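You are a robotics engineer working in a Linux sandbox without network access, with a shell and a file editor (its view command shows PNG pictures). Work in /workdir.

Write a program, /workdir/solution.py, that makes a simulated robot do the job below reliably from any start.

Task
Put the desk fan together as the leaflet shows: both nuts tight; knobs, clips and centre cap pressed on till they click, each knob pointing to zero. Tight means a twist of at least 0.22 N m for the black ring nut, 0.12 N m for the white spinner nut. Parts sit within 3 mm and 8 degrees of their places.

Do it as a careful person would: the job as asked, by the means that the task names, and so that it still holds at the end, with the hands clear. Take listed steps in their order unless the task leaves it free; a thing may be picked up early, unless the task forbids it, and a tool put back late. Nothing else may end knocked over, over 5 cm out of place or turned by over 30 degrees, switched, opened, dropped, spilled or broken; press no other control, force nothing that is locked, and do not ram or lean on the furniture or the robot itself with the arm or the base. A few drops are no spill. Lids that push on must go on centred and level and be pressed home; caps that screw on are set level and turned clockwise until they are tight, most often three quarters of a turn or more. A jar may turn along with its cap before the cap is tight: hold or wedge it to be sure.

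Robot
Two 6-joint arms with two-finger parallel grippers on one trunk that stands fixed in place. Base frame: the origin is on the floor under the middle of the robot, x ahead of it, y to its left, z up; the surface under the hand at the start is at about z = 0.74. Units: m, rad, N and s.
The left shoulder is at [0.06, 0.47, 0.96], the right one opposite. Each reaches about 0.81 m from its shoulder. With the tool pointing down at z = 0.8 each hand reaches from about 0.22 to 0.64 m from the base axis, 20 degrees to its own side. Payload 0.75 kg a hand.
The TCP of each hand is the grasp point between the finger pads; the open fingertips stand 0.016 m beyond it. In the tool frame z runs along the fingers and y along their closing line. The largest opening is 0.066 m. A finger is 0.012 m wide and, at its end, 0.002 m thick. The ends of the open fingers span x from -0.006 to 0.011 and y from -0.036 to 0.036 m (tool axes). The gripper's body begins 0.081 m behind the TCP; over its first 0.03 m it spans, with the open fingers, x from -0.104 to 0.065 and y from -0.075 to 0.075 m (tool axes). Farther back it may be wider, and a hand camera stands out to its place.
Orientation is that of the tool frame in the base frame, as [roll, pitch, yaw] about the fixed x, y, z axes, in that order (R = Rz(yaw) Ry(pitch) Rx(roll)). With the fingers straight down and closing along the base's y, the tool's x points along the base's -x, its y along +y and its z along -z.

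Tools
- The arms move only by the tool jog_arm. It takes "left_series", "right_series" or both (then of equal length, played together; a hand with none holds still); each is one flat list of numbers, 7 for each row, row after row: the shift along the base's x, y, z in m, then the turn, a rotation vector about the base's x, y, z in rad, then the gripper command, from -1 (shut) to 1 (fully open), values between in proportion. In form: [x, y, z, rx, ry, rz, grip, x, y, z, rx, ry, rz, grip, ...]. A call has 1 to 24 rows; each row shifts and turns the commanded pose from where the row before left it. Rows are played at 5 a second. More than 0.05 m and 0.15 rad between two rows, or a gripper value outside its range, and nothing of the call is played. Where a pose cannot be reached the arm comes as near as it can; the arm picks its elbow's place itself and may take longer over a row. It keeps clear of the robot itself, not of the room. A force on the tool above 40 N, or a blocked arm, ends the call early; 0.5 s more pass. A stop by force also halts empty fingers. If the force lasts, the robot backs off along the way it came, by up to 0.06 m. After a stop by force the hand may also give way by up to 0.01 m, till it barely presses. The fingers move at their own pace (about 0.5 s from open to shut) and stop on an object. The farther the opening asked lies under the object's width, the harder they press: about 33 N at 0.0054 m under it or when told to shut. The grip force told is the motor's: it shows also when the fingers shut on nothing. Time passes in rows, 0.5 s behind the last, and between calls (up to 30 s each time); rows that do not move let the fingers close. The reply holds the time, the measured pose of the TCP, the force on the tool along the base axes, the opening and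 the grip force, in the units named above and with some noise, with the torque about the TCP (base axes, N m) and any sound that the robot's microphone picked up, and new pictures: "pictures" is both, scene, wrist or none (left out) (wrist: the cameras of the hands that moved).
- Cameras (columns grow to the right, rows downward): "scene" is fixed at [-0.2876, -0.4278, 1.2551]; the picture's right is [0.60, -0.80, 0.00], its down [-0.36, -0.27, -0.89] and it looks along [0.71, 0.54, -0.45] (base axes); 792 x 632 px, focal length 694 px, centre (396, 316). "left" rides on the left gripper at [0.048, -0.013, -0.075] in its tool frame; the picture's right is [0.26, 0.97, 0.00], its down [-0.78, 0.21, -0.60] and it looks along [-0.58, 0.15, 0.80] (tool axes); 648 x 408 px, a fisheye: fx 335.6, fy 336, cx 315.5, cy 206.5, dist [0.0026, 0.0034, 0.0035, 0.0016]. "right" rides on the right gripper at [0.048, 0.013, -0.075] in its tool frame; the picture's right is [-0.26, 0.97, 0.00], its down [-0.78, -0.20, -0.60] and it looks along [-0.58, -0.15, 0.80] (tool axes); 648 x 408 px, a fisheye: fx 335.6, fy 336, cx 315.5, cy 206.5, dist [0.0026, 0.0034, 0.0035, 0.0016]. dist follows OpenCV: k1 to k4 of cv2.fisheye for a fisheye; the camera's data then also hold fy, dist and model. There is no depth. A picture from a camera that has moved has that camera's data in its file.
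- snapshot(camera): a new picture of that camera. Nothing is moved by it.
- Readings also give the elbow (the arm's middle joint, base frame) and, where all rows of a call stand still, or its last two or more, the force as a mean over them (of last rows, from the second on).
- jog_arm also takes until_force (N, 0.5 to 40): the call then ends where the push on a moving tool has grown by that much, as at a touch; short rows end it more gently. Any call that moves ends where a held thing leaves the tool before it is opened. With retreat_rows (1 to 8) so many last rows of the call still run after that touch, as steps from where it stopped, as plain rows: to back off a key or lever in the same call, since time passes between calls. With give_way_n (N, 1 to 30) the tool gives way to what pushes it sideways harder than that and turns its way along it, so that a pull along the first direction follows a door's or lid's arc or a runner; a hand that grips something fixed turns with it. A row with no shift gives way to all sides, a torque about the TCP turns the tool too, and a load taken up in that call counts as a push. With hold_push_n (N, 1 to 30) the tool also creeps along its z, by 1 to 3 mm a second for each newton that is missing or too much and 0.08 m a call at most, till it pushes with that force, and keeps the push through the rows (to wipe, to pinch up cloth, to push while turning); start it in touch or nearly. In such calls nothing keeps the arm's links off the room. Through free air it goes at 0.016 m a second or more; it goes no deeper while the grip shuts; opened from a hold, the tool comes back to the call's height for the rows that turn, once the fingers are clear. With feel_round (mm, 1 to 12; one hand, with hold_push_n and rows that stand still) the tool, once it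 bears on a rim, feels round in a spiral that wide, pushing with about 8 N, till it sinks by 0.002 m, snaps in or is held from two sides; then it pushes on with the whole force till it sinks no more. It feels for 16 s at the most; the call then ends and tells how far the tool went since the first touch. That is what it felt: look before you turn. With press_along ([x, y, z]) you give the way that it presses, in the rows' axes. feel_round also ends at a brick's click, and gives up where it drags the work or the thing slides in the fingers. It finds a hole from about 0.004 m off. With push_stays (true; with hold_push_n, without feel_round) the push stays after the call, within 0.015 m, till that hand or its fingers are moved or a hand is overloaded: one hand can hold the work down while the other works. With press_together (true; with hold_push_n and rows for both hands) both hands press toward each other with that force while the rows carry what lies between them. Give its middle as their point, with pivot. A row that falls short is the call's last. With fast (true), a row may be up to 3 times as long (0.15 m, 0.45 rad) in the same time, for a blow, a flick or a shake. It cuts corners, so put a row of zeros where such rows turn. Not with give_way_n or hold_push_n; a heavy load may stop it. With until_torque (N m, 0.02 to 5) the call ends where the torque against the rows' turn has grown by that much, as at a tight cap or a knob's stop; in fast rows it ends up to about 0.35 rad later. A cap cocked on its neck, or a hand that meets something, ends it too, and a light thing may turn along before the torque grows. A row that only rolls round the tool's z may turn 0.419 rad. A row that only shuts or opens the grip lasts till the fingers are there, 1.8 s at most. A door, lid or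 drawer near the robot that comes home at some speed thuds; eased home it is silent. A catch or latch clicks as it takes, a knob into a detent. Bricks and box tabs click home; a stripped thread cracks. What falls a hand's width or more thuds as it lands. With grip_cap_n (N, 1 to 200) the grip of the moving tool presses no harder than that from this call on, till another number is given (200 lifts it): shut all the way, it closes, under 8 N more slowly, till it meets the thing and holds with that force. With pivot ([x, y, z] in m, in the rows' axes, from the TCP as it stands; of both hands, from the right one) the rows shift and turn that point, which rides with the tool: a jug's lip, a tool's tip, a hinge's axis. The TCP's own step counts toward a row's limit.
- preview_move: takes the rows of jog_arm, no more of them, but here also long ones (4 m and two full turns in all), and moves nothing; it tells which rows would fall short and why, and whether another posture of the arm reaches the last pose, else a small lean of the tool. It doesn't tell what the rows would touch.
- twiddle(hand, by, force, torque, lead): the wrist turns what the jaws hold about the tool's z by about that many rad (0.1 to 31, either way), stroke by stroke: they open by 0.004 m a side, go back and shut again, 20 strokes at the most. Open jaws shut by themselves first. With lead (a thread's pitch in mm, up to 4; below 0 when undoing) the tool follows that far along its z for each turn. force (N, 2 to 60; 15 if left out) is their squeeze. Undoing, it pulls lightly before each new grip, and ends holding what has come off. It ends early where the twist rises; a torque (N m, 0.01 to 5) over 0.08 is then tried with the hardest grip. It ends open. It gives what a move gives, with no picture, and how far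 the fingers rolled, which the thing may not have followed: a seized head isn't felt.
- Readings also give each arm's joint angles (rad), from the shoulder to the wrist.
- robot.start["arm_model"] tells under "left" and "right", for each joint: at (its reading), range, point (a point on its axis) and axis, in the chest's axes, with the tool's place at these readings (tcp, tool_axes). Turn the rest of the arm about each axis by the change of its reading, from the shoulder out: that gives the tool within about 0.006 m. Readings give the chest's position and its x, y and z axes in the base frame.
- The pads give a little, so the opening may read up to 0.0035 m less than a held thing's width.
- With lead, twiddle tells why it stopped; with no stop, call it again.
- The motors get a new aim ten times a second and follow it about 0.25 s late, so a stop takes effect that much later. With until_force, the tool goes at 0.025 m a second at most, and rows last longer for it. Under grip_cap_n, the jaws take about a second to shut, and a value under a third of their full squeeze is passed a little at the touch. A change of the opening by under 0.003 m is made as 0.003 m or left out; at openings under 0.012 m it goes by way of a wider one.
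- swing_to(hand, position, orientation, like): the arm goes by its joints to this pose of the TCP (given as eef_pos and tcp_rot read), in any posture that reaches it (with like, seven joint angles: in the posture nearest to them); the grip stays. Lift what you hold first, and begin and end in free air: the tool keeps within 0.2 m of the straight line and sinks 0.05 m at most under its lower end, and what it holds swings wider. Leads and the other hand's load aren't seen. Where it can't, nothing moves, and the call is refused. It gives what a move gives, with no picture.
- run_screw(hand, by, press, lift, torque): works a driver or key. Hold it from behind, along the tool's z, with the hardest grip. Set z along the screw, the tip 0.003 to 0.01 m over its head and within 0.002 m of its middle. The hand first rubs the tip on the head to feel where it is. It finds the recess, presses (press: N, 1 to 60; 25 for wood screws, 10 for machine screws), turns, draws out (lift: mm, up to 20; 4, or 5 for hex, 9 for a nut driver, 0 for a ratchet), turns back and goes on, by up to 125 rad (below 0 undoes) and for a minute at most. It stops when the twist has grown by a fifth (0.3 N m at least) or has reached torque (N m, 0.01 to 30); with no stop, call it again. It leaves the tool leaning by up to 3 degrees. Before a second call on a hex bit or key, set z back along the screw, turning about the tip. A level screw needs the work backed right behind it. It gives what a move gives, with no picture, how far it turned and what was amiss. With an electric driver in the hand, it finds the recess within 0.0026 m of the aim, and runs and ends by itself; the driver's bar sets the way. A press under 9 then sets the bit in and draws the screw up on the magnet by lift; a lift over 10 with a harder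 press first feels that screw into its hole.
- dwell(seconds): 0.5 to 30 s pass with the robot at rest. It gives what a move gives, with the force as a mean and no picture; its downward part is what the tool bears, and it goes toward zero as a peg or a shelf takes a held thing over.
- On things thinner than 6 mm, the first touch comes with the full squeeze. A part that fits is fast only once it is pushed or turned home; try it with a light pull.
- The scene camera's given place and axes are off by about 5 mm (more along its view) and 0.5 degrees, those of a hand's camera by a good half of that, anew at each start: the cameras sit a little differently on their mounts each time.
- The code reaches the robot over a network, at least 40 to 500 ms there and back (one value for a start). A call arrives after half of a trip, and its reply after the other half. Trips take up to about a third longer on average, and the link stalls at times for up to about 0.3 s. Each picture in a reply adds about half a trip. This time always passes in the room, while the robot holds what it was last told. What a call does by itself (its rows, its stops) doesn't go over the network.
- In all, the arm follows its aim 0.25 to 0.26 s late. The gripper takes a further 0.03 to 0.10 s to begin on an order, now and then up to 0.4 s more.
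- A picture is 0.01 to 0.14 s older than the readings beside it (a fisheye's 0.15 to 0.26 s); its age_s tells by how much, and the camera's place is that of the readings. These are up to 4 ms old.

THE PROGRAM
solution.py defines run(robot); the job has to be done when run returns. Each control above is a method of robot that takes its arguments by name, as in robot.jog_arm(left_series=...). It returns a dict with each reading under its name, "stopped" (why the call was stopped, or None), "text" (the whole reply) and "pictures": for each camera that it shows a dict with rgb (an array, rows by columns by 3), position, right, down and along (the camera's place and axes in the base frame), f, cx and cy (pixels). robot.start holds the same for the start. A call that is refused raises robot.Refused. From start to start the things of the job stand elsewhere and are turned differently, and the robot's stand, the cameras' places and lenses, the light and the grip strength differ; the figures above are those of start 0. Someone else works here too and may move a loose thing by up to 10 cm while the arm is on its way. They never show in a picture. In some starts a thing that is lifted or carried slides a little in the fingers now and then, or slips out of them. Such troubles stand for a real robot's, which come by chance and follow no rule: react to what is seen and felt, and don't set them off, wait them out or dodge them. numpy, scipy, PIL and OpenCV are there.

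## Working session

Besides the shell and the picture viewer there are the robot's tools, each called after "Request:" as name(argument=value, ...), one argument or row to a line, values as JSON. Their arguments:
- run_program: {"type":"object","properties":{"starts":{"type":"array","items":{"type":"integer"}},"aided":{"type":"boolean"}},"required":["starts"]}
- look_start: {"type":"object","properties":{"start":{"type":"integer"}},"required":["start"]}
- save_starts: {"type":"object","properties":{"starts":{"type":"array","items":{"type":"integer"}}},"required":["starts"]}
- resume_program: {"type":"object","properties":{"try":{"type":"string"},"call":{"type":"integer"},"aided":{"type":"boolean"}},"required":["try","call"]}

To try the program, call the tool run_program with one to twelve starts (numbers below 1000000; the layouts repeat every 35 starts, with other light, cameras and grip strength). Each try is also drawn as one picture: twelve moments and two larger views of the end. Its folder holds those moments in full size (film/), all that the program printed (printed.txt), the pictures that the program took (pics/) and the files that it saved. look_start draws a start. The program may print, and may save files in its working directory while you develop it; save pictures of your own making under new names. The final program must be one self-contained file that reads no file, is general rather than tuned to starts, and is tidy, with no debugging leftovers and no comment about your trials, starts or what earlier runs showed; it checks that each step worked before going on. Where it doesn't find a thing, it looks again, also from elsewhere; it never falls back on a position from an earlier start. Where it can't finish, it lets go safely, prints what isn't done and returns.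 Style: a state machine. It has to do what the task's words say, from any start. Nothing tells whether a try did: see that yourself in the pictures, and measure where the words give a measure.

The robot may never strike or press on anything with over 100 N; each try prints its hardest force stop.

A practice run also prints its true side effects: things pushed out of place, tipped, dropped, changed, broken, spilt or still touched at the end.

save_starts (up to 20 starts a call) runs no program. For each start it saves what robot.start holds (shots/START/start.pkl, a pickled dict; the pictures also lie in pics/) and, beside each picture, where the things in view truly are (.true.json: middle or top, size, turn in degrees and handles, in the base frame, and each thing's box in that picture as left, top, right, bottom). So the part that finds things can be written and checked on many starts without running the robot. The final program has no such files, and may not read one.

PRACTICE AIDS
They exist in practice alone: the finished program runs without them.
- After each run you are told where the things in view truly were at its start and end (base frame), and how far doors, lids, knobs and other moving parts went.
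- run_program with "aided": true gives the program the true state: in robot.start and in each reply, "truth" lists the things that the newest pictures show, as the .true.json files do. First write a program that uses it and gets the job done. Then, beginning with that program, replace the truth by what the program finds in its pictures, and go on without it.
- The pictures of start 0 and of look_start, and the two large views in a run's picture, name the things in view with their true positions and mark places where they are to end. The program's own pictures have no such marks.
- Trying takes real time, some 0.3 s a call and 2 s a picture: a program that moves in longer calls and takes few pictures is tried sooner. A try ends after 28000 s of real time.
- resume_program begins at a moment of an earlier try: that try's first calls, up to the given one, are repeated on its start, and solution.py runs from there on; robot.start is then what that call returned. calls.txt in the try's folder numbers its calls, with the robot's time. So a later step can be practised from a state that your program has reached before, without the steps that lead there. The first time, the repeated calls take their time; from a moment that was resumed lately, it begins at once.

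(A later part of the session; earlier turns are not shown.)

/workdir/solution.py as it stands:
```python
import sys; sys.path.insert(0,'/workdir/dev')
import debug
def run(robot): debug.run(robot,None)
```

```bash
cd /workdir && cat src/f_arm.py dev/debug.py dev/build.py
```

```text
from e_parts import *  # BUILD-DROP

# ----------------------------------------------------------------------------------------------
# One arm: its linkage, what its readings miss, and moves that allow for the joints' friction.
# Joints: waist, shoulder, elbow, forearm roll, wrist pitch, wrist twist.
# ----------------------------------------------------------------------------------------------

UPPER_ARM, ELBOW_STEP, FOREARM, HAND_LENGTH = 0.3, 0.05955, 0.3, 0.2
ELBOW_REACH, ELBOW_LEAD = math.hypot(UPPER_ARM, ELBOW_STEP), math.atan2(ELBOW_STEP, UPPER_ARM)
JOINT_RANGE = np.array([(-2.6, -1.2, ELBOW_LEAD + 0.24, -2.0, 0.22, -2.95), (2.6, 1.2, 2.75, 2.0, 2.1, 2.95)])
DOWN = np.diag([-1.0, 1.0, -1.0])
WRIST_DROOP = 0.007
USUAL_ERRORS = np.r_[np.zeros(8), 4 * MM]
JOINT_STIFFNESS = np.array([57.0, 240.0, 220.0, 30.0, 37.0, 10.0])
SHOULDER, TWIST = np.eye(6)[[1, 5]]


class Setback(Exception):
    """A step did not go as planned."""


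def turns_about(axis, angles):
    first, second = (axis + 1) % 3, (axis + 2) % 3
    result = np.zeros(np.shape(angles) + (3, 3))
    result[..., axis, axis] = 1
    result[..., first, first] = result[..., second, second] = np.cos(angles)
    result[..., second, first], result[..., first, second] = np.sin(angles), -np.sin(angles)
    return result


def linkage(shoulder, joints):
    """The tool's poses and the elbow's places for joint angles."""
    q = np.moveaxis(np.asarray(joints, float), -1, 0)
    upper = turns_about(2, q[0]) @ turns_about(1, q[1])
    lower = upper @ turns_about(1, q[2])
    elbow = shoulder + upper @ np.array([ELBOW_STEP, 0, UPPER_ARM])
    tool = np.zeros(q[0].shape + (4, 4))
    tool[..., :3, :3] = lower @ turns_about(2, q[3]) @ turns_about(1, q[4]) @ turns_about(2, q[5])
    tool[..., :3, 3] = elbow + lower[..., 2] * FOREARM + tool[..., :3, 2] * HAND_LENGTH
    tool[..., 3, 3] = 1
    return tool, elbow


def joint_angles(shoulder, tool):
    """The joint angles for the tool's poses; the elbow comes out straight beyond the reach."""
    x, y, z = np.moveaxis(tool[..., :3, 3] - tool[..., :3, 2] * HAND_LENGTH - shoulder, -1, 0)
    square = x ** 2 + y ** 2 + z ** 2
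    bend = np.arccos(np.clip((square - ELBOW_REACH ** 2 - FOREARM ** 2) / (2 * ELBOW_REACH * FOREARM), -1, 1))
    waist = np.arctan2(y, x)
    slope = np.arctan2(np.hypot(x, y), z) - np.arctan2(FOREARM * np.sin(bend), ELBOW_REACH + FOREARM * np.cos(bend))
    wrist = np.swapaxes(turns_about(2, waist) @ turns_about(1, slope + bend), -1, -2) @ tool[..., :3, :3]
    return np.stack([waist, slope - ELBOW_LEAD, bend + ELBOW_LEAD, np.arctan2(wrist[..., 1, 2], wrist[..., 0, 2]),
                     np.arccos(np.clip(wrist[..., 2, 2], -1, 1)), np.arctan2(wrist[..., 2, 1], -wrist[..., 2, 0])], -1)


def wrist_droop(joints):
    """How far the hand's weight turns the wrist beyond its readings."""
    slope, roll, pitch = joints[..., 1] + joints[..., 2], joints[..., 3], joints[..., 4]
    droop = np.zeros(np.shape(joints))
    droop[..., 3] = -np.sin(slope) * np.sin(pitch) * np.sin(roll)
    droop[..., 4] = np.sin(slope) * np.cos(pitch) * np.cos(roll) + np.cos(slope) * np.sin(pitch)
    return droop * WRIST_DROOP


def friction_lag(joints):
    """How far each joint's command stands from it after a move toward lesser and greater angles."""
    forearm = FOREARM * math.sin(joints[1] + joints[2])
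    reach = ELBOW_REACH * math.sin(joints[1] + ELBOW_LEAD) + forearm
    sag = np.array([0, -39 * reach, -34 * forearm, 0, 0, 0])
    band = np.array([2, max(35 * reach - 2.5, 4), 7, 3, 3.2, 2.4])
    return (sag - band) * 1e-3, (sag + band) * 1e-3


def hand_turn(yaw, lean):
    """Fingers down, the camera looking toward the yaw, and the tips swung that way by the lean."""
    return turns_about(2, yaw) @ turns_about(1, -np.asarray(lean)) @ DOWN


def straight(first, last, count):
    step = difference(last, first)
    return np.array([nudged(first, step * (k + 1) / count) for k in range(count)])


class Link:
    """The robot, with its latest readings and a count of the clicks that it has heard."""

    def __init__(self, robot):
        self.robot, self.latest = robot, robot.start
        self.clicks = 0

    def call(self, control, **arguments):
        try:
            reply = getattr(self.robot, control)(**arguments)
        except self.robot.Refused as refusal:
            raise Setback(f"{control} was refused: {refusal}")
        if "left_eef_pos" in reply:
            self.latest = reply
        self.clicks += sum(line.startswith("heard") and ("snap" in line or "click" in line) for line in reply["text"].splitlines())
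        return reply


class Arm:
    def __init__(self, link, name):
        self.link, self.name = link, name
        self.side = 1 if name == "left" else -1
        start = link.robot.start
        self.shoulder = np.array(start["arm_model"][name]["point"][1]) + np.round(start["chest position"], 3)
        self.errors = USUAL_ERRORS
        self.mount = inverse(self.read_pose()) @ View(start["pictures"][name]).pose
        self.aim = joint_angles(self.shoulder, pose(self.reading("eef_pos") + 7 * MM * UP, DOWN))
        self.opening = FULL_GAP

    def reading(self, name):
        return np.array(self.link.latest[f"{self.name}_{name}"], float)

    def read_pose(self):
        return pose(self.reading("eef_pos"), Rotation.from_euler("xyz", self.reading("tcp_rot")).as_matrix())

    @property
    def joints(self):
        return joint_angles(self.shoulder, self.read_pose())

    @property
    def gap(self):
        return float(self.reading("finger_gap"))

    @property
    def grip_command(self):
        return float(np.clip(2 * self.opening / FULL_GAP - 1, -1, 1))

    @property
    def tool(self):
        return self.tool_at(self.joints)

    def tool_at(self, joints, errors=None):
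        """Where the tool truly is at these readings."""
        errors = self.errors if errors is None else errors
        return linkage(self.shoulder + errors[6:], joints + errors[:6] + wrist_droop(joints))[0]

    def joints_for(self, tool):
        joints = joint_angles(self.shoulder + self.errors[6:], tool)
        joints = joints - self.errors[:6] - wrist_droop(joints)
        joints[..., 5] = wrap(joints[..., 5])
        return joints

    def slack(self, joints):
        """How far the joints are from their nearest limit."""
        return np.minimum(joints - JOINT_RANGE[0], JOINT_RANGE[1] - joints).min(-1)

    def rows_to(self, aims, pace):
        """Rows that take the command through these joint angles, at most `pace` metres each."""
        rows, here = [], self.aim
        for aim in aims:
            for count in range(1, 200):
                tools = linkage(self.shoulder, np.linspace(here, aim, count + 1))[0]
                steps = np.array([difference(b, a) for a, b in zip(tools, tools[1:])])
                if norm(steps[:, :3], axis=1).max() <= pace and norm(steps[:, 3:], axis=1).max() <= 0.145:
                    break
            rows += [[*map(float, step), self.grip_command] for step in steps]
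            here = aim
        return rows

    def send(self, rows, **options):
        """Play rows.  A stop that was not asked for is a setback."""
        reply = self.link.call("jog_arm", **{f"{self.name}_series": np.ravel(rows).tolist()}, **options)
        if reply["stopped"]:
            self.aim = self.joints
            if not {"until_torque", "feel_round"} & set(options):
                raise Setback(reply["stopped"])
        return reply

    def play(self, aims, pace=0.04, rest=0, look=False, **options):
        """Send the command through joint angles, then rest for so many rows."""
        rows = self.rows_to(list(aims) + [aims[-1]] * rest, pace)
        batches = np.array_split(rows, math.ceil(len(rows) / 24))
        for number, batch in enumerate(batches, 1):
            pictures = {"pictures": "wrist"} if look and number == len(batches) else {}
            reply = self.send(batch, **pictures, **options)
            if reply["stopped"]:
                return reply
        self.aim = np.array(aims[-1])
        return reply

    def lead(self, path):
        """Commands that bring the joints along a path although friction holds each one back, and
        the way that each joint goes last."""
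        aims, here, ahead, ways = [], self.joints, self.aim - self.joints, np.zeros(6)
        for joints in path:
            moving = np.abs(joints - here) > 1.2e-3
            ways = np.where(moving, np.sign(joints - here), ways)
            if not aims:
                aims.append(here + np.choose(ways.astype(int) + 1, np.insert(friction_lag(here), 1, ahead, 0)))
            here = np.where(moving, joints, here)
            aims.append(here + np.choose(ways.astype(int) + 1, np.insert(friction_lag(here), 1, ahead, 0)))
        return aims, ways

    def follow(self, path, free=True, **options):
        """Go along a path of joint angles.  Where the hand comes to rest in free air, that tells
        where its command truly stands."""
        aims, ways = self.lead(path)
        reply = self.play(aims, **options)
        if free and options.get("rest"):
            low, high = friction_lag(self.joints)
            ahead = self.aim - self.joints
            self.aim += 0.5 * (np.choose(ways.astype(int) + 1, [low, np.clip(ahead, low, high), high]) - ahead)
        return reply

    def line(self, first, last):
        """Joint angles along a straight move of the tool."""
        step = difference(last, first)
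        count = math.ceil(max(norm(step[:3]) / 0.03, norm(step[3:]) / 0.13, 1))
        return list(self.joints_for(straight(first, last, count)))

    def move(self, target, **options):
        return self.follow(self.line(self.tool, target), **options)

    def rates(self, joints, held):
        """How a frame that rides with the tool moves with each joint."""
        here = self.tool_at(joints) @ held
        return np.array([difference(tool @ held, here) for tool in self.tool_at(joints + 1e-6 * np.eye(6))]).T / 1e-6

    def settle(self, target, held=np.eye(4), tolerance=0.5 * MM, height=1.2 * MM, lever=0.02):
        """Bring a frame that rides with the tool onto the target.  The wrist does the fine part,
        which leaves the friction of the big joints undisturbed."""
        for _ in range(7):
            miss = difference(target, self.tool @ held)
            if norm(miss[:2]) > 3.5 * MM or abs(miss[2]) > height or norm(miss[3:]) > 1.5 * DEG:
                self.move(target @ inverse(held), rest=1, pace=0.012)
            elif math.hypot(*miss[:2], miss[5] * lever) > tolerance:
                step = np.linalg.solve(self.rates(self.joints, held)[[0, 1, 5], 3:], miss[[0, 1, 5]])
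                self.follow([self.joints + np.r_[0, 0, 0, step]], rest=1)
            else:
                break

    def relax(self, **options):
        """Take the command back to where the hand is, so that it presses on nothing."""
        return self.play([self.joints + np.mean(friction_lag(self.joints), 0)], pace=0.01, **options)

    def bear(self, held, force, rest=2, **options):
        """Push straight down with the held frame, with this force beyond the shoulder's friction."""
        joints = self.joints
        low, high = friction_lag(joints)
        load = self.rates(joints, held)[2] * -force / JOINT_STIFFNESS
        return self.play([joints + np.where(SHOULDER * force > 0, high, (low + high) / 2) + load], pace=0.005, rest=rest,
                         **options)

    def feel(self, held, push=4, width=3):
        """Feel round for the hole.  The command creeps meanwhile; the load tells where to."""
        reply = self.play([self.aim], rest=1, hold_push_n=push, feel_round=width, press_along=[0, 0, -1])
        if not reply["stopped"]:
            load = self.rates(self.joints, held)[:3].T @ -self.reading("contact_force") / JOINT_STIFFNESS
            self.aim = self.joints + np.mean(friction_lag(self.joints), 0) + load
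        return reply

    def roll(self, angle, rest=1, **options):
        """Turn the last joint alone."""
        count = math.ceil(abs(angle) / 0.4)
        step = linkage(self.shoulder, self.aim)[0][:3, 2] * angle / max(count, 1)
        rows = [[0, 0, 0, *step, self.grip_command]] * count + [[0] * 6 + [self.grip_command]] * rest
        reply = self.send(rows, **options)
        if not reply["stopped"]:
            self.aim = self.aim + TWIST * angle
        return reply

    def grip(self, opening, rest=2, **options):
        self.opening = opening
        return self.play([self.aim], rest=rest, **options)

    def view(self, reply):
        view = View(reply["pictures"][self.name])
        view.arm, view.joints, view.gap = self, self.joints, self.gap
        return self.locate(view)

    def locate(self, view):
        view.pose = self.tool_at(view.joints) @ self.mount
        mask_fingers(view, self.mount, view.gap)
        return view

    def look(self):
        return self.view(self.link.call("snapshot", camera=self.name))
"""dev wrapper: records, logs against the truth, saves snapshots"""
import sys,os,pickle,time,json,io,glob
sys.path.insert(0,'/workdir/dev')
os.environ.setdefault('OPENBLAS_NUM_THREADS','1')
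import built
from built import *
np.set_printoptions(precision=1,suppress=True,linewidth=250)
U=np.array([1e3]*3+[57.3]*3)
NM={'stand':('desk fan stand',(0,-22,72)),'white guard':('small white guard',(0,0,24.5)),'teal guard':('small teal guard',(0,0,22)),'propeller':('small orange propeller',(5.5,1.5,10)),
 'spacer':('hub spacer',(0,0,4.2)),'speed knob':('black speed knob',(0,0,8)),'timer knob':('red timer knob',(0,0,8)),'ring nut':('black ring nut',(0,0,5)),'spinner nut':('white spinner nut',(0,0,7.3)),'clip':('rim clip',(0,0,6.3)),'centre cap':('centre cap',(0,0,7))}
KINDS={k.name:k for k in ORDER+(STAND,)}
def extra(r):
    skip=('time_s','left_','right_','chest','stops so','left joints','right joints')
    return ' | '.join(l for l in r['text'].split('\n') if not l.startswith(skip) and 'picture' not in l)[:200]
class Rec:
    def __init__(s,robot,n=0):
        s.robot=robot; s.start=robot.start; s.Refused=robot.Refused; s.n=n; s.f=open('rec.pkl','wb'); s.T={}; s.keep('start',{},robot.start)
    def keep(s,name,kw,r):
        for k,(n,c) in NM.items():
            t=[t for t in r.get('truth',[]) if t['name']==n]
            if t: s.T[k]=t
        d=dict(r); d['pictures']={c:{k:v for k,v in p.items() if k!='rgb'} for c,p in (r.get('pictures') or {}).items()}
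        pickle.dump((s.n,name,kw,d),s.f); s.f.flush()
    def __getattr__(s,name):
        def call(**kw):
            r=getattr(s.robot,name)(**kw); s.n+=1; s.keep(name,kw,r)
            e=extra(r)
            if 'heard' in e or r.get('stopped'): print(f'[{s.n}] !!',e[:130])
            return r
        return call
class Saver(pickle.Pickler):
    def persistent_id(s,o):
        if isinstance(o,Kind): return o.name
        if isinstance(o,(Rec,Replay)): return 'robot'
        if isinstance(o,dict) and 'left_eef_pos' in o: return 'latest'
def restore(path,robot,latest):
    u=pickle.Unpickler(open(path,'rb')); u.persistent_load=lambda i: robot if i=='robot' else latest if i=='latest' else KINDS[i]
    return u.load()
def true_pose(t,k):
    R=rot_z(t['yaw']*DEG); return pose(np.array(t['centre'])-R@np.array(NM[k][1])*MM,R)
class Debug(Job):
    OV='ov'
    def truth(s):
        T=s.link.robot.T
        if not s.plan or s.kind.name not in T or 'stand' not in T: return ''
        k=s.kind.name; ref=s.arm.tool[:3,3]; t=min(T[k],key=lambda t:norm(np.array(t['centre'])-ref))
        if s.plan.mounts and (s.offered or norm(np.array(t['centre'])-s.plan.goal[:3,3])<.09 and s.held is not None):
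            S=true_pose(T['stand'][0],'stand')
            if s.fan.has(WHITE_GUARD) and s.kind in (TEAL_GUARD,CLIP) and 'white guard' in T:
                S[:3,:3]=rot_z(yaw_of(S)+wrap(T['white guard'][0]['yaw']*DEG-yaw_of(S),math.pi/2))
            d=difference(true_pose(t,k),S@s.plan.seat)*U
            return f"TRUE-seat {d[:3]} yaw {wrap(d[5],s.kind.period) if s.kind.period else 0:.0f} tilt {t['tilt']}"
        return f"TRUE {np.array(t['centre'])*1e3} yaw {t['yaw']} tilt {t['tilt']}"
    def note(s,label,*values,look=False):
        a=s.arm; r=s.link.latest
        if look and s.link.robot.T and AIDED_LOOKS: s.link.call('snapshot',camera=a.name)
        print(f"[{s.link.robot.n}]  ",label,*values,f"F={a.reading('contact_force')} gap={a.gap*1e3:.1f}",s.truth() if look else '',flush=True)
    def seen(s,label,view,body,fit,guess,blockers):
        n=s.link.robot.n; p=fit.pose
        rel=f"at {p[:3,3]*1e3} yaw {yaw_of(p)/DEG:.0f} tilt {tilt_of(p)/DEG:.0f}" if label=='loose' else ''
        if label=='fan' and s.held is not None and s.plan.mounts: rel=f"part-seat {difference(s.arm.tool@s.held,p@s.plan.seat)*U}"
        print(f"[{n}]   {label} sup {fit.support:.2f}/{fit.count} d {difference(p,guess)*U}",rel,s.truth() if label!='held' and rel or label=='on fan' else '',flush=True)
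        if getattr(view,'canvas',None) is None: view.canvas=cv2.resize((view.smooth[:,:,::-1]>>8).astype(np.uint8),None,fx=2,fy=2,interpolation=cv2.INTER_CUBIC)
        back=inverse(view.pose); o=Outline(view,body,fit.where,[(b,back@w) for b,w in blockers])
        for x,y in o.pixels: cv2.circle(view.canvas,(int(round((2*x+.5)*8)),int(round((2*y+.5)*8))),8,(0,255,0) if label=='fan' else (0,0,255),-1,cv2.LINE_AA,3)
        os.makedirs(s.OV,exist_ok=True); cv2.imwrite(f'{s.OV}/{n:04d}.jpg',view.canvas,[cv2.IMWRITE_JPEG_QUALITY,80])
    def enter(s,state):
        n=s.link.robot.n
        if state.__name__ not in('screw','regrip','seat','let_go','carry'): print(f"[{n}] == {state.__name__} t={s.link.latest['time_s']:.0f} cpu={time.process_time():.0f}",flush=True)
        if isinstance(s.link.robot,Rec):
            os.makedirs('snap',exist_ok=True); Saver(open(f'snap/{n:04d}_{state.__name__}.pkl','wb')).dump((s,state.__name__,s.link.robot.T))
    def surveyed(s):
        print('   stand',s.fan.pose[:2,3]*1e3,round(yaw_of(s.fan.pose)/DEG),'things',*[f"{t.kind.name[:3]}{tuple(int(x) for x in t.middle[:2]*1e3)}{'/%d'%(tilt_of(t.pose)/DEG) if not t.upright else ''}".replace(' ','') for t in s.room.things],len(s.room.things)+len(s.fan.parts),flush=True)
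    def planned(s):
        p=s.plan; T=p.grasp
        print(f"   PLAN {s.kind.name} {p.arm.name} at {p.thing.middle[:2]*1e3} lean {math.asin(np.clip(T[2,0],-1,1))/-DEG:.0f} cost {p.cost:.1f}",'MOUNT '+str(p.seat[:2,3]*1e3) if p.mounts else f'SHOVE {p.goal[-1][:2,3]*1e3} {yaw_of(p.goal[-1])/DEG:.0f}' if s.kind is STAND else f'FERRY {p.goal[:2,3]*1e3}',flush=True)
AIDED_LOOKS=True
class Tee:
    def __init__(s): s.f=open('log.txt','w'); s.o=sys.stdout
    def write(s,t):
        s.f.write(t); s.f.flush()
        if t.startswith(('Setback','Not done','The fan is')): s.o.write(t[:110]+'\n')
    def flush(s): s.o.flush()
def run(robot,snap=None):
    sys.stdout=Tee()
    if snap:
        rec=Rec(robot,int(os.path.basename(snap)[:4])); job,state,rec.T=restore(snap,rec,robot.start); job.run(getattr(job,state))
    else:
        job=Debug(Rec(robot)); job.run(job.begin)
class Replay:
    class Refused(Exception): pass
    class End(BaseException): pass
    def __init__(s,run,n,until):
        s.run=run; s.R={}; s.n=n; s.until=until; s.T={}
        with open(run+'/rec.pkl','rb') as f:
            while True:
                try: e=pickle.load(f); s.R[e[0]]=e
                except Exception: break
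        s.first=min(s.R)
    def reply(s,n):
        d=dict(s.R[n][3])
        for c,p in d['pictures'].items():
            f=f'{s.run}/pics/{n-s.first:03d}_{c}.png'
            if os.path.exists(f): p['rgb']=cv2.imread(f)[:,:,::-1]
        for k,(nm,c) in NM.items():
            t=[t for t in d.get('truth',[]) if t['name']==nm]
            if t: s.T[k]=t
        return d
    def latest(s): return next(s.R[n][3] for n in range(s.n,-1,-1) if n in s.R and 'left_eef_pos' in s.R[n][3])
    def __getattr__(s,name):
        def call(**kw):
            s.n+=1
            if s.n>s.until or s.n not in s.R: raise Replay.End('end')
            if s.R[s.n][1]!=name or s.R[s.n][2].get('pictures')!=kw.get('pictures'): raise Replay.End(f'diverged at {s.n}: {name} vs {s.R[s.n][1]}')
            return s.reply(s.n)
        return call
def snapshot(run,n):
    f=[f for f in sorted(glob.glob(run+'/snap/*.pkl'),key=lambda f:(os.path.basename(f)[:4],os.path.getmtime(f))) if int(os.path.basename(f)[:4])<=n][-1]
    r=Replay(run,int(os.path.basename(f)[:4]),10**9); job,state,r.T=restore(f,r,r.latest()); job.OV='/workdir/view/ov'
    return job,state,r
if __name__=='__main__':
    import debug
    job,state,r=debug.snapshot(sys.argv[1],int(sys.argv[2])); r.until=int(sys.argv[3])
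    try: job.run(getattr(job,state))
    except debug.Replay.End as e: print(e)
"""build.py dev|final"""
import sys,glob,re
def text(debug):
    out=[]
    for f in sorted(glob.glob('/workdir/src/[a-z]_*.py')):
        lines=[l for l in open(f).read().split('\n') if not l.endswith('# BUILD-DROP') and (debug or not l.endswith('# DEBUG'))]
        out.append('\n'.join(lines).strip('\n'))
    return open('/workdir/src/header.txt').read()+'\n\n\n'.join(out)+'\n'
if sys.argv[1]=='final': open('/workdir/solution.py','w').write(text(False))
else:
    t=text(True); open('/workdir/dev/built.py','w').write(t)
    if sys.argv[1]!='lib': open('/workdir/solution.py','w').write("import sys; sys.path.insert(0,'/workdir/dev')\nimport debug\ndef run(robot): debug.run(robot,%r)\n"%(sys.argv[2] if len(sys.argv)>2 else None))
```

```bash
cd /workdir && cat src/h_room.py
```

```text
from g_finding import *  # BUILD-DROP

# ----------------------------------------------------------------------------------------------
# The fan as it grows, and the choice of grasps and ways that keep clear of everything.
# ----------------------------------------------------------------------------------------------

ORDER = (SPEED_KNOB, TIMER_KNOB, WHITE_GUARD, RING_NUT, SPACER, PROPELLER, SPINNER_NUT, TEAL_GUARD,
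         CLIP, CLIP, CLIP, CLIP, CAP)


class Seat:
    """Where a part goes.  Heights of its underside above the stand's, in millimetres: at the top of
    what it must pass, at the mouth of its fit, where it rests unforced, and where it ends."""

    def __init__(self, top, mouth, rest, end, places=((0, 0),)):
        self.top, self.mouth, self.rest, self.end = np.array([top, mouth, rest, end]) * MM
        self.places = [placed(x, y, end) for x, y in places]


SEATS = {
    SPEED_KNOB: Seat(30.5, 30.5, 22.5, 21.5, [(-KNOB_X, KNOB_Y)]),
    TIMER_KNOB: Seat(30.5, 30.5, 22.5, 21.5, [(KNOB_X, KNOB_Y)]),
    WHITE_GUARD: Seat(144, 93.1, 87.8, 87.8),
    RING_NUT: Seat(144, 106.4, 98.7, 93.5),
    SPACER: Seat(144, 144, 105.5, 105.5),
    PROPELLER: Seat(144, 144, 114, 114),
    SPINNER_NUT: Seat(144, 144, 141.5, 134.5),
    TEAL_GUARD: Seat(149, 136.8, 124.3, 124.3),
    CLIP: Seat(136.8, 136.8, 130.5, 129, [TAB_RADIUS * along(angle * DEG)[:2] for angle in TAB_ANGLES]),
    CAP: Seat(167.8, 167.8, 159.5, 157.5),
}
BLADE_DISC = Solid(62, (4, 16), shows="")
PINS = Body(WHITE_GUARD.body.solids[3::2])
NECK_AND_SHAFT = Body(STAND.body.solids[4:6])


class Fan:
    """The stand and the parts on it, whose poses are given in the stand's frame."""

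    def __init__(self, where, parts=()):
        self.pose, self.parts = where, list(parts)

    @property
    def due(self):
        return ORDER[len(self.parts)]

    def has(self, kind):
        return any(part.kind is kind for part in self.parts)

    def free_seats(self, kind):
        return [seat for seat in SEATS[kind].places
                if all(norm(seat[:3, 3] - part.pose[:3, 3]) > 3 * MM for part in self.parts if part.kind is kind)]

    def at_turn_of(self, kind):
        """The fan as it will be when this kind of part is put on."""
        fan = Fan(self.pose, self.parts)
        for earlier in ORDER[len(self.parts):ORDER.index(kind)]:
            fan.parts.append(Thing(earlier, fan.free_seats(earlier)[0]))
        return fan

    @property
    def body(self):
        """What shows of it from above."""
        shown = {part.kind: part.kind.body for part in self.parts}
        shown[PROPELLER] = Body([PROPELLER.body.solids[0], BLADE_DISC])
        body, hidden = STAND.body, ()
        if self.has(WHITE_GUARD):
            body, hidden = NECK_AND_SHAFT, KNOBS
        if self.has(TEAL_GUARD):
            body, hidden, shown[WHITE_GUARD] = Body([]), (*KNOBS, *NUTS, SPACER, PROPELLER), PINS
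        return sum((shown[part.kind].moved(part.pose) for part in self.parts if part.kind not in hidden), body)

    @property
    def pieces(self):
        """The stand and the large parts on it, in the base frame."""
        return [Thing(STAND, self.pose)] + [Thing(part.kind, self.pose @ part.pose) for part in self.parts if not part.kind.small]

    @property
    def skin(self):
        skins = [apply(part.pose, BLADE_DISC.skin(8 * MM)) if part.kind is PROPELLER else part.skin for part in self.parts]
        return apply(self.pose, np.concatenate([STAND.skin, *skins]))

    def goals(self, kind):
        """The poses in which the part may be put on."""
        step = kind.period if kind in KNOBS + GUARDS else 10
        return np.array([self.pose @ seat @ round_about(yaw) for seat in self.free_seats(kind) for yaw in range(0, 360, step)])


def corners(*spans):
    return np.stack(np.meshgrid(*spans), -1).reshape(-1, 3) * MM


FINGERS = [Hull(finger_points(hull, 1, 0) * MM) for hull in FINGER_HULLS]
HAND_CORNERS = corners((-104, 65), (-75, 75), (-81, -135))
HAND_POINTS = np.r_[corners(np.linspace(-104, 65, 9), np.linspace(-75, 75, 7), (-81, -108, -135)),
                    corners((-25, 0, 25), np.linspace(-45, 45, 5), (0, -30, -55))]
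HAND = [Hull(HAND_CORNERS), Hull(corners((-50, 50), (-50, 50), (-135, -250)))]
FIRST_TWIST, LAST_TWIST = -2.6, 2.5
LEANS = np.array([0, 10, 20, 30, 40, 48, -10, -20, -30]) * DEG
VANTAGES = ((0, -1.5, 0), (0, -0.9, 0.1), (0, -0.5, 0.45), (0, 0, 0.2), (0.06, 0, 0.55), (0, 0.5, 0.45), (0, 0.9, 0.1), (0, 1.5, 0))
FOOT = STAND.body.solids[0].skin(6 * MM)


def clearance(tool, gap, points):
    """The room that the hand has among these points and over the board, beyond what its big parts need."""
    local = apply(inverse(tool), points)
    beside = np.c_[local[:, 0], np.abs(local[:, 1]) - gap / 2, local[:, 2]]
    return min(FINGERS[0].distance(beside), FINGERS[1].distance(beside) - 2 * MM,
               *(hull.distance(local) - 5 * MM for hull in HAND), apply(tool, HAND_CORNERS)[:, 2].min() - BOARD_Z - 10 * MM)


def crowding(room, least):
    """The cost of having so little room."""
    return math.inf if room < least else max(0.0, 1 - (room - least) / (5 * MM)) ** 2


def strain(arm, tools):
    """The cost of the arm's postures for these poses of the tool."""
    joints = arm.joints_for(tools)
    slack = arm.slack(joints)
    cost = 2 * np.maximum(0.3 - slack, 0) + 0.1 * joints[..., 3] ** 2 + 0.01 * joints[..., 5] ** 2
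    return np.where(slack > 0.02, cost, np.inf)


def as_held(kind, held):
    """A part's pose in the tool's frame once the pads have centred it and set it square."""
    if kind is WHITE_GUARD:
        return held
    axis = held[:3, 2]
    rotation = turn_between(axis, unit(axis * [1, 0, 1])) @ held[:3, :3]
    return pose(apply(held, UP * kind.hold_z) * [1, 0, 1] - rotation[:, 2] * kind.hold_z, rotation)


def tip_heights(tools, gaps, board):
    """How high the lowest corner of the fingertips stands over the ground at these openings."""
    tips = corners((TIP_X - 4.8, TIP_X + 4.8), np.outer([-1, 1], gaps).ravel() / 2 / MM, TIP_Z)
    ends = tips @ np.swapaxes(tools[..., :3, :3], -1, -2) + tools[..., None, :3, 3]
    return (ends[..., 2] - board.ground(ends)).min(-1), ends[..., 2].min(-1)


def grasps(thing, board, leans):
    """Poses of the tool that pinch the part with the closing line level, and their costs."""
    kind, axis, tipped = thing.kind, thing.pose[:3, 2], tilt_of(thing.pose) > 50 * DEG
    if kind is WHITE_GUARD:
        rims = [thing.pose @ round_about(side + aside) for side in range(0, 360, 90) for aside in (-15, 0, 15)]
        spots = [(apply(rim, (74.2 * MM, 0, kind.hold_z)), heading(rim[:3, 1] * sense)) for rim in rims for sense in (1, -1)]
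    else:
        centre = thing.middle if tipped else apply(thing.pose, UP * kind.hold_z)
        spots = [(centre, (0 if thing.upright else heading(axis)) + yaw * DEG) for yaw in range(0, 360, 10)]
    pad = pose((0 if kind in NUTS else -TIP_X * MM, 0, kind.hold_z - kind.tips_z - TIP_Z * MM))
    centres, yaws = (np.repeat(column, len(leans), 0) for column in zip(*spots))
    leans = np.tile(leans, len(spots))
    tools = np.tile(np.eye(4), (len(leans), 1, 1))
    tools[:, :3, :3], tools[:, :3, 3] = hand_turn(yaws, leans), centres
    tools = tools @ pad
    heights, lowest = tip_heights(tools, [kind.width, kind.opening + 4 * MM], board)
    lifts = np.maximum(1.5 * MM - heights, 0)
    tools[:, 2, 3] += lifts
    skews = np.abs(tools[:, :3, 1] @ axis)
    usable = (skews < (0.1 if tipped else 0.35)) & (lowest + lifts < thing.skin[:, 2].max() - 2.5 * MM)
    return tools[usable], (np.maximum(0.8 * leans, -1.3 * leans) + 2 * skews + lifts / (8 * MM))[usable]


def looking_at(arm, point, distance, yaw, lean):
    """The pose of the tool at which the hand's camera has the point in clear view."""
    rotation = hand_turn(yaw, lean)
    return pose(point - rotation @ (unit((-0.35, 0.14 * arm.side, 0.92)) * distance + arm.mount[:3, 3]), rotation)


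class Plan:
    """Which arm takes a part with which pose of the tool, and where part and tool end: down on the
    board, or on the fan.  In that case the seat is the goal in the stand's frame."""

    def __init__(self, thing, arm, grasp, goal, end, cost):
        self.thing, self.arm, self.grasp, self.goal, self.end = thing, arm, grasp, goal, end
        self.cost, self.onward, self.seat = cost, math.inf, None

    @property
    def mounts(self):
        return self.seat is not None


def trouble(things):
    """The cost of moving these parts aside."""
    return sum(1 if thing.kind.small else 4 for thing in things)


def cheapest(plans):
    return min(filter(None, plans), key=lambda plan: plan.cost, default=None)


class Room:
    """What is known of the table: the board, the fan and the loose parts."""

    def __init__(self, arms, board, fan, things):
        self.arms, self.board, self.fan, self.things = arms, board, fan, things
        self.near = None
        front = max([BOARD_HALF[0] + 0.035] + [board.local(thing.middle)[0] + 0.03 for thing in things])
        across, up = np.meshgrid(np.arange(-0.36, 0.37, 0.012), np.arange(0.0, 0.27, 0.012))
        self.leaflet = apply(board.pose, np.stack([front + 0.5 * up, across, up + TABLE_Z - BOARD_Z], -1).reshape(-1, 3))

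    def obstacles(self, without=None, near=None):
        skins = [thing.skin for thing in self.things if thing is not without]
        if without is None or without.kind is not STAND:
            skins.append(self.fan.skin)
        points = np.concatenate([self.leaflet, *skins])
        return points if near is None else points[norm(points[:, :2] - near[:2], axis=1) < 0.28]

    def blockers(self, thing):
        """The large things that may hide some of this one."""
        return [(other.kind.body, other.pose) for other in self.things + self.fan.pieces
                if not other.kind.small and other.kind is not thing.kind and norm(other.middle - thing.middle) < 0.2]

    def without(self, *things):
        room = copy.copy(self)
        room.things = [thing for thing in self.things if thing not in things]
        return room

    def at_turn_of(self, kind, stand):
        """The room as it will be when such a part is put on, with the stand at that pose."""
        room = self.without(*(thing for thing in self.things if ORDER.index(thing.kind) < ORDER.index(kind)))
        room.fan, room.near = self.fan.at_turn_of(kind), None
        room.fan.pose = stand
        return room

    def pick_cost(self, thing, tool, around):
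        kind, own = thing.kind, thing.skin
        cost = crowding(min(clearance(raised(tool, h), kind.opening, around) for h in (0, kind.hover)), 2.5 * MM)
        if kind is PROPELLER:
            blades = own[norm(kind.skin[:, :2], axis=1) > 16 * MM]
            return cost + 0.5 * crowding(min(clearance(tool, gap, blades) for gap in (kind.width, kind.opening)), 0.5 * MM)
        return cost + (math.inf if clearance(tool, kind.opening, own) < 0.5 * MM else 0)

    def reach_costs(self, arm, thing, tools):
        """The costs of the arm's postures at these grasps, and of departing from the plan in hand."""
        costs = strain(arm, tools) + strain(arm, raised(tools, thing.kind.hover))
        if self.near:
            costs += [0.4 * (arm is not self.near.arm or norm(difference(tool, self.near.grasp)) > 0.1) for tool in tools]
        return costs

    def picks(self, thing):
        """The poses of the tool with which an arm could take the part."""
        tools, around = grasps(thing, self.board, LEANS)[0], self.obstacles(thing, thing.middle)
        reached = np.min([self.reach_costs(arm, thing, tools) for arm in self.arms], 0) < math.inf
        return (tool for tool in tools[reached] if self.pick_cost(thing, tool, around) < math.inf)

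    def can_pick(self, thing):
        return next(self.picks(thing), None) is not None

    def goal_costs(self, arm, kind, ends, goals, mounts):
        """The costs of these poses of the tool at the goals, as far as posture and sight go."""
        seat = SEATS[kind]
        rise = seat.top - seat.end + 12 * MM if mounts else 30 * MM
        costs = strain(arm, ends) + strain(arm, raised(ends, rise))
        if not mounts:
            sunk = np.maximum(-tip_heights(ends, [kind.release], self.board)[0], 0)
            costs += np.where(sunk < 3 * MM, sunk / (3 * MM), np.inf)
        elif kind in NUTS:
            costs += np.abs(arm.joints_for(ends)[..., 5] - FIRST_TWIST)
        elif kind in (*KNOBS, CLIP):
            inward = self.fan.pose[:2, 3] - goals[:, :2, 3]
            facing = -(ends[..., :2, 0] * inward).sum(-1) / norm(inward, axis=-1) / norm(ends[..., :2, 0], axis=-1)
            costs += np.where(facing > (-1 if kind is CLIP else -0.3), 0.3 * (1 - facing), np.inf)
        return costs, rise

    def best_plan(self, thing, goals, mounts, holder=None):
        """The cheapest way to take the part to one of the goals.  The holder is an arm that has it already."""
        kind, best = thing.kind, None
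        around, there = self.obstacles(thing, thing.middle), self.obstacles(thing, goals[0, :3, 3])
        leans = LEANS[:1] if mounts and kind in NUTS else LEANS
        tools, own_costs = (holder.tool[None], np.zeros(1)) if holder else grasps(thing, self.board, leans)
        if not len(tools):
            return None
        helds = [inverse(tool) @ thing.pose for tool in tools]
        ends = goals[None] @ np.array([inverse(held if holder else as_held(kind, held)) for held in helds])[:, None]
        picks, places = {}, {}
        for arm in [holder] if holder else self.arms:
            at_goals, rise = self.goal_costs(arm, kind, ends, goals, mounts)
            costs = (own_costs + (0 if holder else self.reach_costs(arm, thing, tools)))[:, None] + at_goals
            for i, j in zip(*np.unravel_index(np.argsort(costs, axis=None), costs.shape)):
                if costs[i, j] >= (best.cost if best else math.inf):
                    break
                if i not in picks:
                    picks[i] = 0 if holder else self.pick_cost(thing, tools[i], around)
                if picks[i] < math.inf:
                    key = np.round(ends[i, j] * 1000).astype(int).tobytes()
                    if key not in places:
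                        room = min(clearance(raised(ends[i, j], h), kind.release, there) for h in (0, rise / 2, rise))
                        places[key] = crowding(room, (-1 if holder else 1) * MM if mounts else 4 * MM)
                    cost = costs[i, j] + picks[i] + places[key]
                    if cost < (best.cost if best else math.inf):
                        best = Plan(thing, arm, tools[i], goals[j], ends[i, j], cost)
        return best

    def mounting(self, thing, holder=None, seat=None):
        """A plan that takes the part straight onto the fan, to this seat or to any that is free.
        A nut has to sit on the wrist's axis."""
        if holder and thing.kind in NUTS:
            held = inverse(holder.tool) @ thing.pose
            fit = norm(held[:2, 3]) < 3 * MM and angle_between(held[:3, 2], -UP) < 7 * DEG
        else:
            fit = holder or tilt_of(thing.pose) < (5 if thing.kind in NUTS else 15) * DEG
        goals = self.fan.goals(thing.kind) if seat is None else (self.fan.pose @ seat)[None]
        plan = self.best_plan(thing, goals, True, holder) if fit else None
        if plan:
            plan.seat = inverse(self.fan.pose) @ plan.goal
        return plan

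    def free_spots(self, thing, way, spare):
        """Places on or just before the board with room for the part and the hand, the handiest first.
        They lie off the stand's way and the spare points."""
        radius = thing.kind.radius
        spots = MAP[::12, ::12].reshape(-1, 2)
        before = thing.kind.small & (np.abs(self.board.local(spots)[:, 0] + BOARD_HALF[0] + radius + 24 * MM) < 12 * MM)
        spots = spots[before | (self.board.inset(spots) > min(radius, 30 * MM) + 18 * MM)]
        spots = spots[norm(spots - way[-1][:2, 3], axis=1) > 0.125 + radius]
        taken = np.concatenate([self.obstacles(thing)[::3], *(apply(where, FOOT[::3]) for where in way), *spare])[:, :2]
        room = np.array([norm(taken - spot, axis=1).min() for spot in spots]) - radius
        reach = np.min([norm(spots - arm.shoulder[:2], axis=1) for arm in self.arms], 0)
        costs = norm(spots - thing.middle[:2], axis=1) + np.abs(reach - 0.45) + 5 * np.maximum(0.07 - room, 0)
        return [spots[k] for k in np.argsort(costs + (self.board.inset(spots) < 0)) if room[k] > 20 * MM]

    def ferrying(self, thing, spare=(), holder=None):
        """A plan that sets the part down where it can be taken onto the fan, or else between the arms.
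        One that is tipped is turned as far toward upright as the wrist allows, and topples the rest."""
        if not holder and not self.can_pick(thing):
            return None
        kind, tilt = thing.kind, tilt_of(thing.pose)
        way = [self.fan.pose] + [where for leg in self.stand_legs() for where in leg]
        later = self.at_turn_of(kind, way[-1]).without(thing)
        nearest = min((arm.shoulder - thing.middle for arm in self.arms), key=norm)
        aligned = rot_z(-heading(thing.pose[:3, 2] if tilt < 150 * DEG else nearest)) @ thing.pose[:3, :3]
        spots, yaws = self.free_spots(thing, way, spare), range(0, 360, 30)
        if not spots and not kind.small and not holder:
            return self.making_room(thing, way, spare)

        def plan_to(spot, rotation, yaws):
            goals = np.array([lying(kind, spot, rot_z(yaw * DEG) @ rotation, self.board.ground(spot)) for yaw in yaws])
            return self.best_plan(thing, goals, False, holder)

        for swing in dict.fromkeys(np.clip((tilt, tilt - 25 * DEG, 0), 0, 65 * DEG)):
            rotation, plans = rot_y(-swing) @ aligned, []
            for spot in spots[:120:3] + spots[120::2]:
                plan = plan_to(spot, rotation, yaws)
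                if plan is None:
                    continue
                plans.append(plan)
                costs = {yaw: then.cost for yaw in (yaws if kind in KNOBS else [0])
                         if (then := later.mounting(Thing(kind, level_at(*spot, yaw * DEG + yaw_of(rotation)))))}
                if costs and kind in KNOBS:
                    plan = plan_to(spot, rotation, [yaw for yaw in costs if costs[yaw] < min(costs.values()) + 0.4])
                if costs and plan:
                    plan.onward = min(costs.values())
                    return plan
                if kind in KNOBS and len(plans) > 8:
                    break
            plans = [plan for plan in plans if holder or not thing.upright or norm(plan.goal[:2, 3] - thing.middle[:2]) > 30 * MM]
            if plans:
                return min(plans, key=lambda plan: plan.cost + 10 * max(norm(plan.goal[:3, 3] - arm.shoulder) for arm in self.arms))
        return None

    def making_room(self, thing, way, spare):
        """A plan that takes a small part off a place where this large one could then lie."""
        small = [other for other in self.things if other.kind.small]
        options = [(spot, [other for other in small if norm(other.skin[:, :2] - spot, axis=1).min() < thing.kind.radius + 22 * MM])
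                   for spot in self.without(*small).free_spots(thing, way, spare)]
        spot, crowd = min(options, key=lambda option: len(option[1]), default=(None, []))
        return next(filter(None, (self.ferrying(other, (*spare, thing.kind.skin + [*spot, 0])) for other in crowd)), None)

    def freeing(self, thing):
        """A plan that takes away a neighbour which keeps the hand from this part."""
        if self.can_pick(thing):
            return None
        others = [other for other in self.things if other is not thing and norm(other.middle - thing.middle) < 0.3]
        options = [(tool, [other for other in others if self.pick_cost(thing, tool, other.skin) == math.inf])
                   for tool in self.without(*others).picks(thing)]
        options.sort(key=lambda option: trouble(option[1]))
        for tool, hindering in options[:6]:
            hand = apply(tool, HAND_POINTS)
            spare = hand[hand[:, 2] < BOARD_Z + 55 * MM], thing.skin
            if plan := next(filter(None, (self.ferrying(other, spare) for other in hindering)), None):
                return plan
        return None

    def stand_legs(self):
        """How the stand is slid and then turned to where both arms can work on it, with its knobs
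        toward the robot: for each leg, the poses along it."""
        def reach(spot):
            return min(norm(spot - arm.shoulder[:2]) for arm in self.arms)

        if self.fan.has(WHITE_GUARD):
            return []
        here, yaw = self.fan.pose[:2, 3], yaw_of(self.fan.pose)
        x = 0.355 + np.clip(0.07 - self.board.inset((0.355, 0)), 0, 0.055)
        facing = yaw if abs(wrap(yaw + 90 * DEG)) < 35 * DEG else -90 * DEG
        if abs(here[0] - x) < 0.022 and abs(here[1]) < 0.045 and reach(here) < 0.572:
            routes = [[here]]
        else:
            spots = sorted(((x, y) for y in (0, -0.015, 0.015, -0.035, 0.035)), key=lambda spot: reach(spot) > 0.562)[:3]
            routes = [[*corner, spot] for spot in spots if reach(spot) < 0.568
                      for corner in ([], [(spot[0], here[1])], [(here[0], spot[1])])]
        ways = []
        for route in routes:
            stops = [level_at(*spot, yaw) for spot in (here, *route)] + [level_at(*route[-1], facing)]
            steps = [norm(difference(b, a) / [1, 1, 1, 10, 10, 10]) for a, b in zip(stops, stops[1:])]
            ways.append([straight(a, b, math.ceil(step / 0.022)) for a, b, step in zip(stops, stops[1:], steps) if step > 8 * MM])
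        return min(ways, key=lambda legs: trouble(self.in_the_way(legs)) + 0.8 * len(legs))

    def in_the_way(self, legs):
        """The parts that the stand's foot would meet along these legs."""
        def meets(thing, where):
            return (np.abs(apply(inverse(where), thing.skin)[:, :2] / MM - (0, -22)) < (72, 82)).all(1).any()

        return [thing for thing in self.things if any(meets(thing, where) for leg in legs for where in leg)]

    def shoving(self, leg):
        """A plan that moves the stand along the leg, held by its motor."""
        stand, plans = Thing(STAND, level_at(*self.fan.pose[:2, 3], yaw_of(self.fan.pose))), []
        around = self.obstacles(stand)
        tools, own_costs = grasps(stand, self.board, LEANS[:6])
        paths = np.array([stand.pose, *leg])[None] @ inverse(stand.pose) @ tools[:, None]
        for arm in self.arms:
            jumps = np.abs(np.diff(arm.joints_for(paths), axis=1)).max((1, 2))
            costs = (own_costs + self.reach_costs(arm, stand, tools) + strain(arm, paths).max(1)
                     + strain(arm, raised(paths[:, -1], STAND.hover)) + np.where(jumps < 0.8, 0, np.inf))
            for i in np.argsort(costs)[:min(40, np.isfinite(costs).sum())]:
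                cost = costs[i] + self.pick_cost(stand, tools[i], around)
                plans.append(Plan(stand, arm, tools[i], leg, paths[i, -1], cost))
        return cheapest(plan for plan in plans if plan.cost < math.inf)

    def next_plan(self):
        """What to move next: the stand to its place, a part out of the way, or the next part onto the fan."""
        legs = self.stand_legs()
        for thing in self.in_the_way(legs):
            if plan := self.ferrying(thing) or self.freeing(thing):
                return plan
        if legs:
            return self.shoving(legs[0])
        kind = self.fan.due
        for thing in self.things if kind is WHITE_GUARD else ():
            if not self.at_turn_of(thing.kind, self.fan.pose).can_pick(thing) and (plan := self.ferrying(thing)):
                return plan
        things = [thing for thing in self.things if thing.kind is kind]
        direct = cheapest(map(self.mounting, things))
        if direct and direct.cost < 2.5:
            return direct
        ferry = cheapest(map(self.ferrying, [direct.thing] if direct else things))
        if direct:
            return ferry if ferry and ferry.onward < direct.cost - 1 else direct
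        return ferry or next(filter(None, map(self.freeing, things)), None)

    def vantages(self, arm, point, distance):
        """Poses of the tool in free air from which the arm sees the point."""
        points, ahead = self.obstacles(), heading(point - arm.shoulder)
        tools = [looking_at(arm, point, distance + farther, ahead + aside, lean) for farther, aside, lean in VANTAGES]
        return [tool for tool in tools if arm.slack(arm.joints_for(tool)) > 0 and clearance(tool, FULL_GAP, points) > 14 * MM]

    def route(self, arm, target, load=None, held=None):
        """Joint angles that take the tool to the target at the lowest height that is clear."""
        def aloft(tool, height):
            tool = raised(tool, max(0.0, height - tool[2, 3]))
            for _ in range(60):
                if arm.joints_for(tool)[2] > JOINT_RANGE[0, 2]:
                    break
                tool = pose(3 * MM * unit((arm.shoulder - tool[:3, 3]) * [1, 1, 0])) @ tool
            return tool

        def clear(tool):
            carried = load and (load.kind.hull.distance(apply(inverse(tool @ held), points)) < 15 * MM
                                or apply(tool @ held, load.kind.skin)[:, 2].min() < BOARD_Z + 15 * MM)
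            return not carried and tool[2, 3] > BOARD_Z + 35 * MM and clearance(tool, max(arm.opening, arm.gap), points) > 12 * MM

        here, points = arm.tool, self.obstacles(load)
        for height in (0.0, 0.83, 0.87, 0.91, 0.95, 0.98, 1.01):
            first, last = aloft(here, height), aloft(target, height)
            start, end = arm.joints_for(first), arm.joints_for(last)
            count = 2 + int(norm(first[:3, 3] - last[:3, 3]) / 0.015 + np.abs(end - start).max() / 0.15)
            if all(map(clear, arm.tool_at(np.linspace(start, end, count)))):
                break
        return arm.line(here, first) + [start, end, end] + arm.line(last, target)
```

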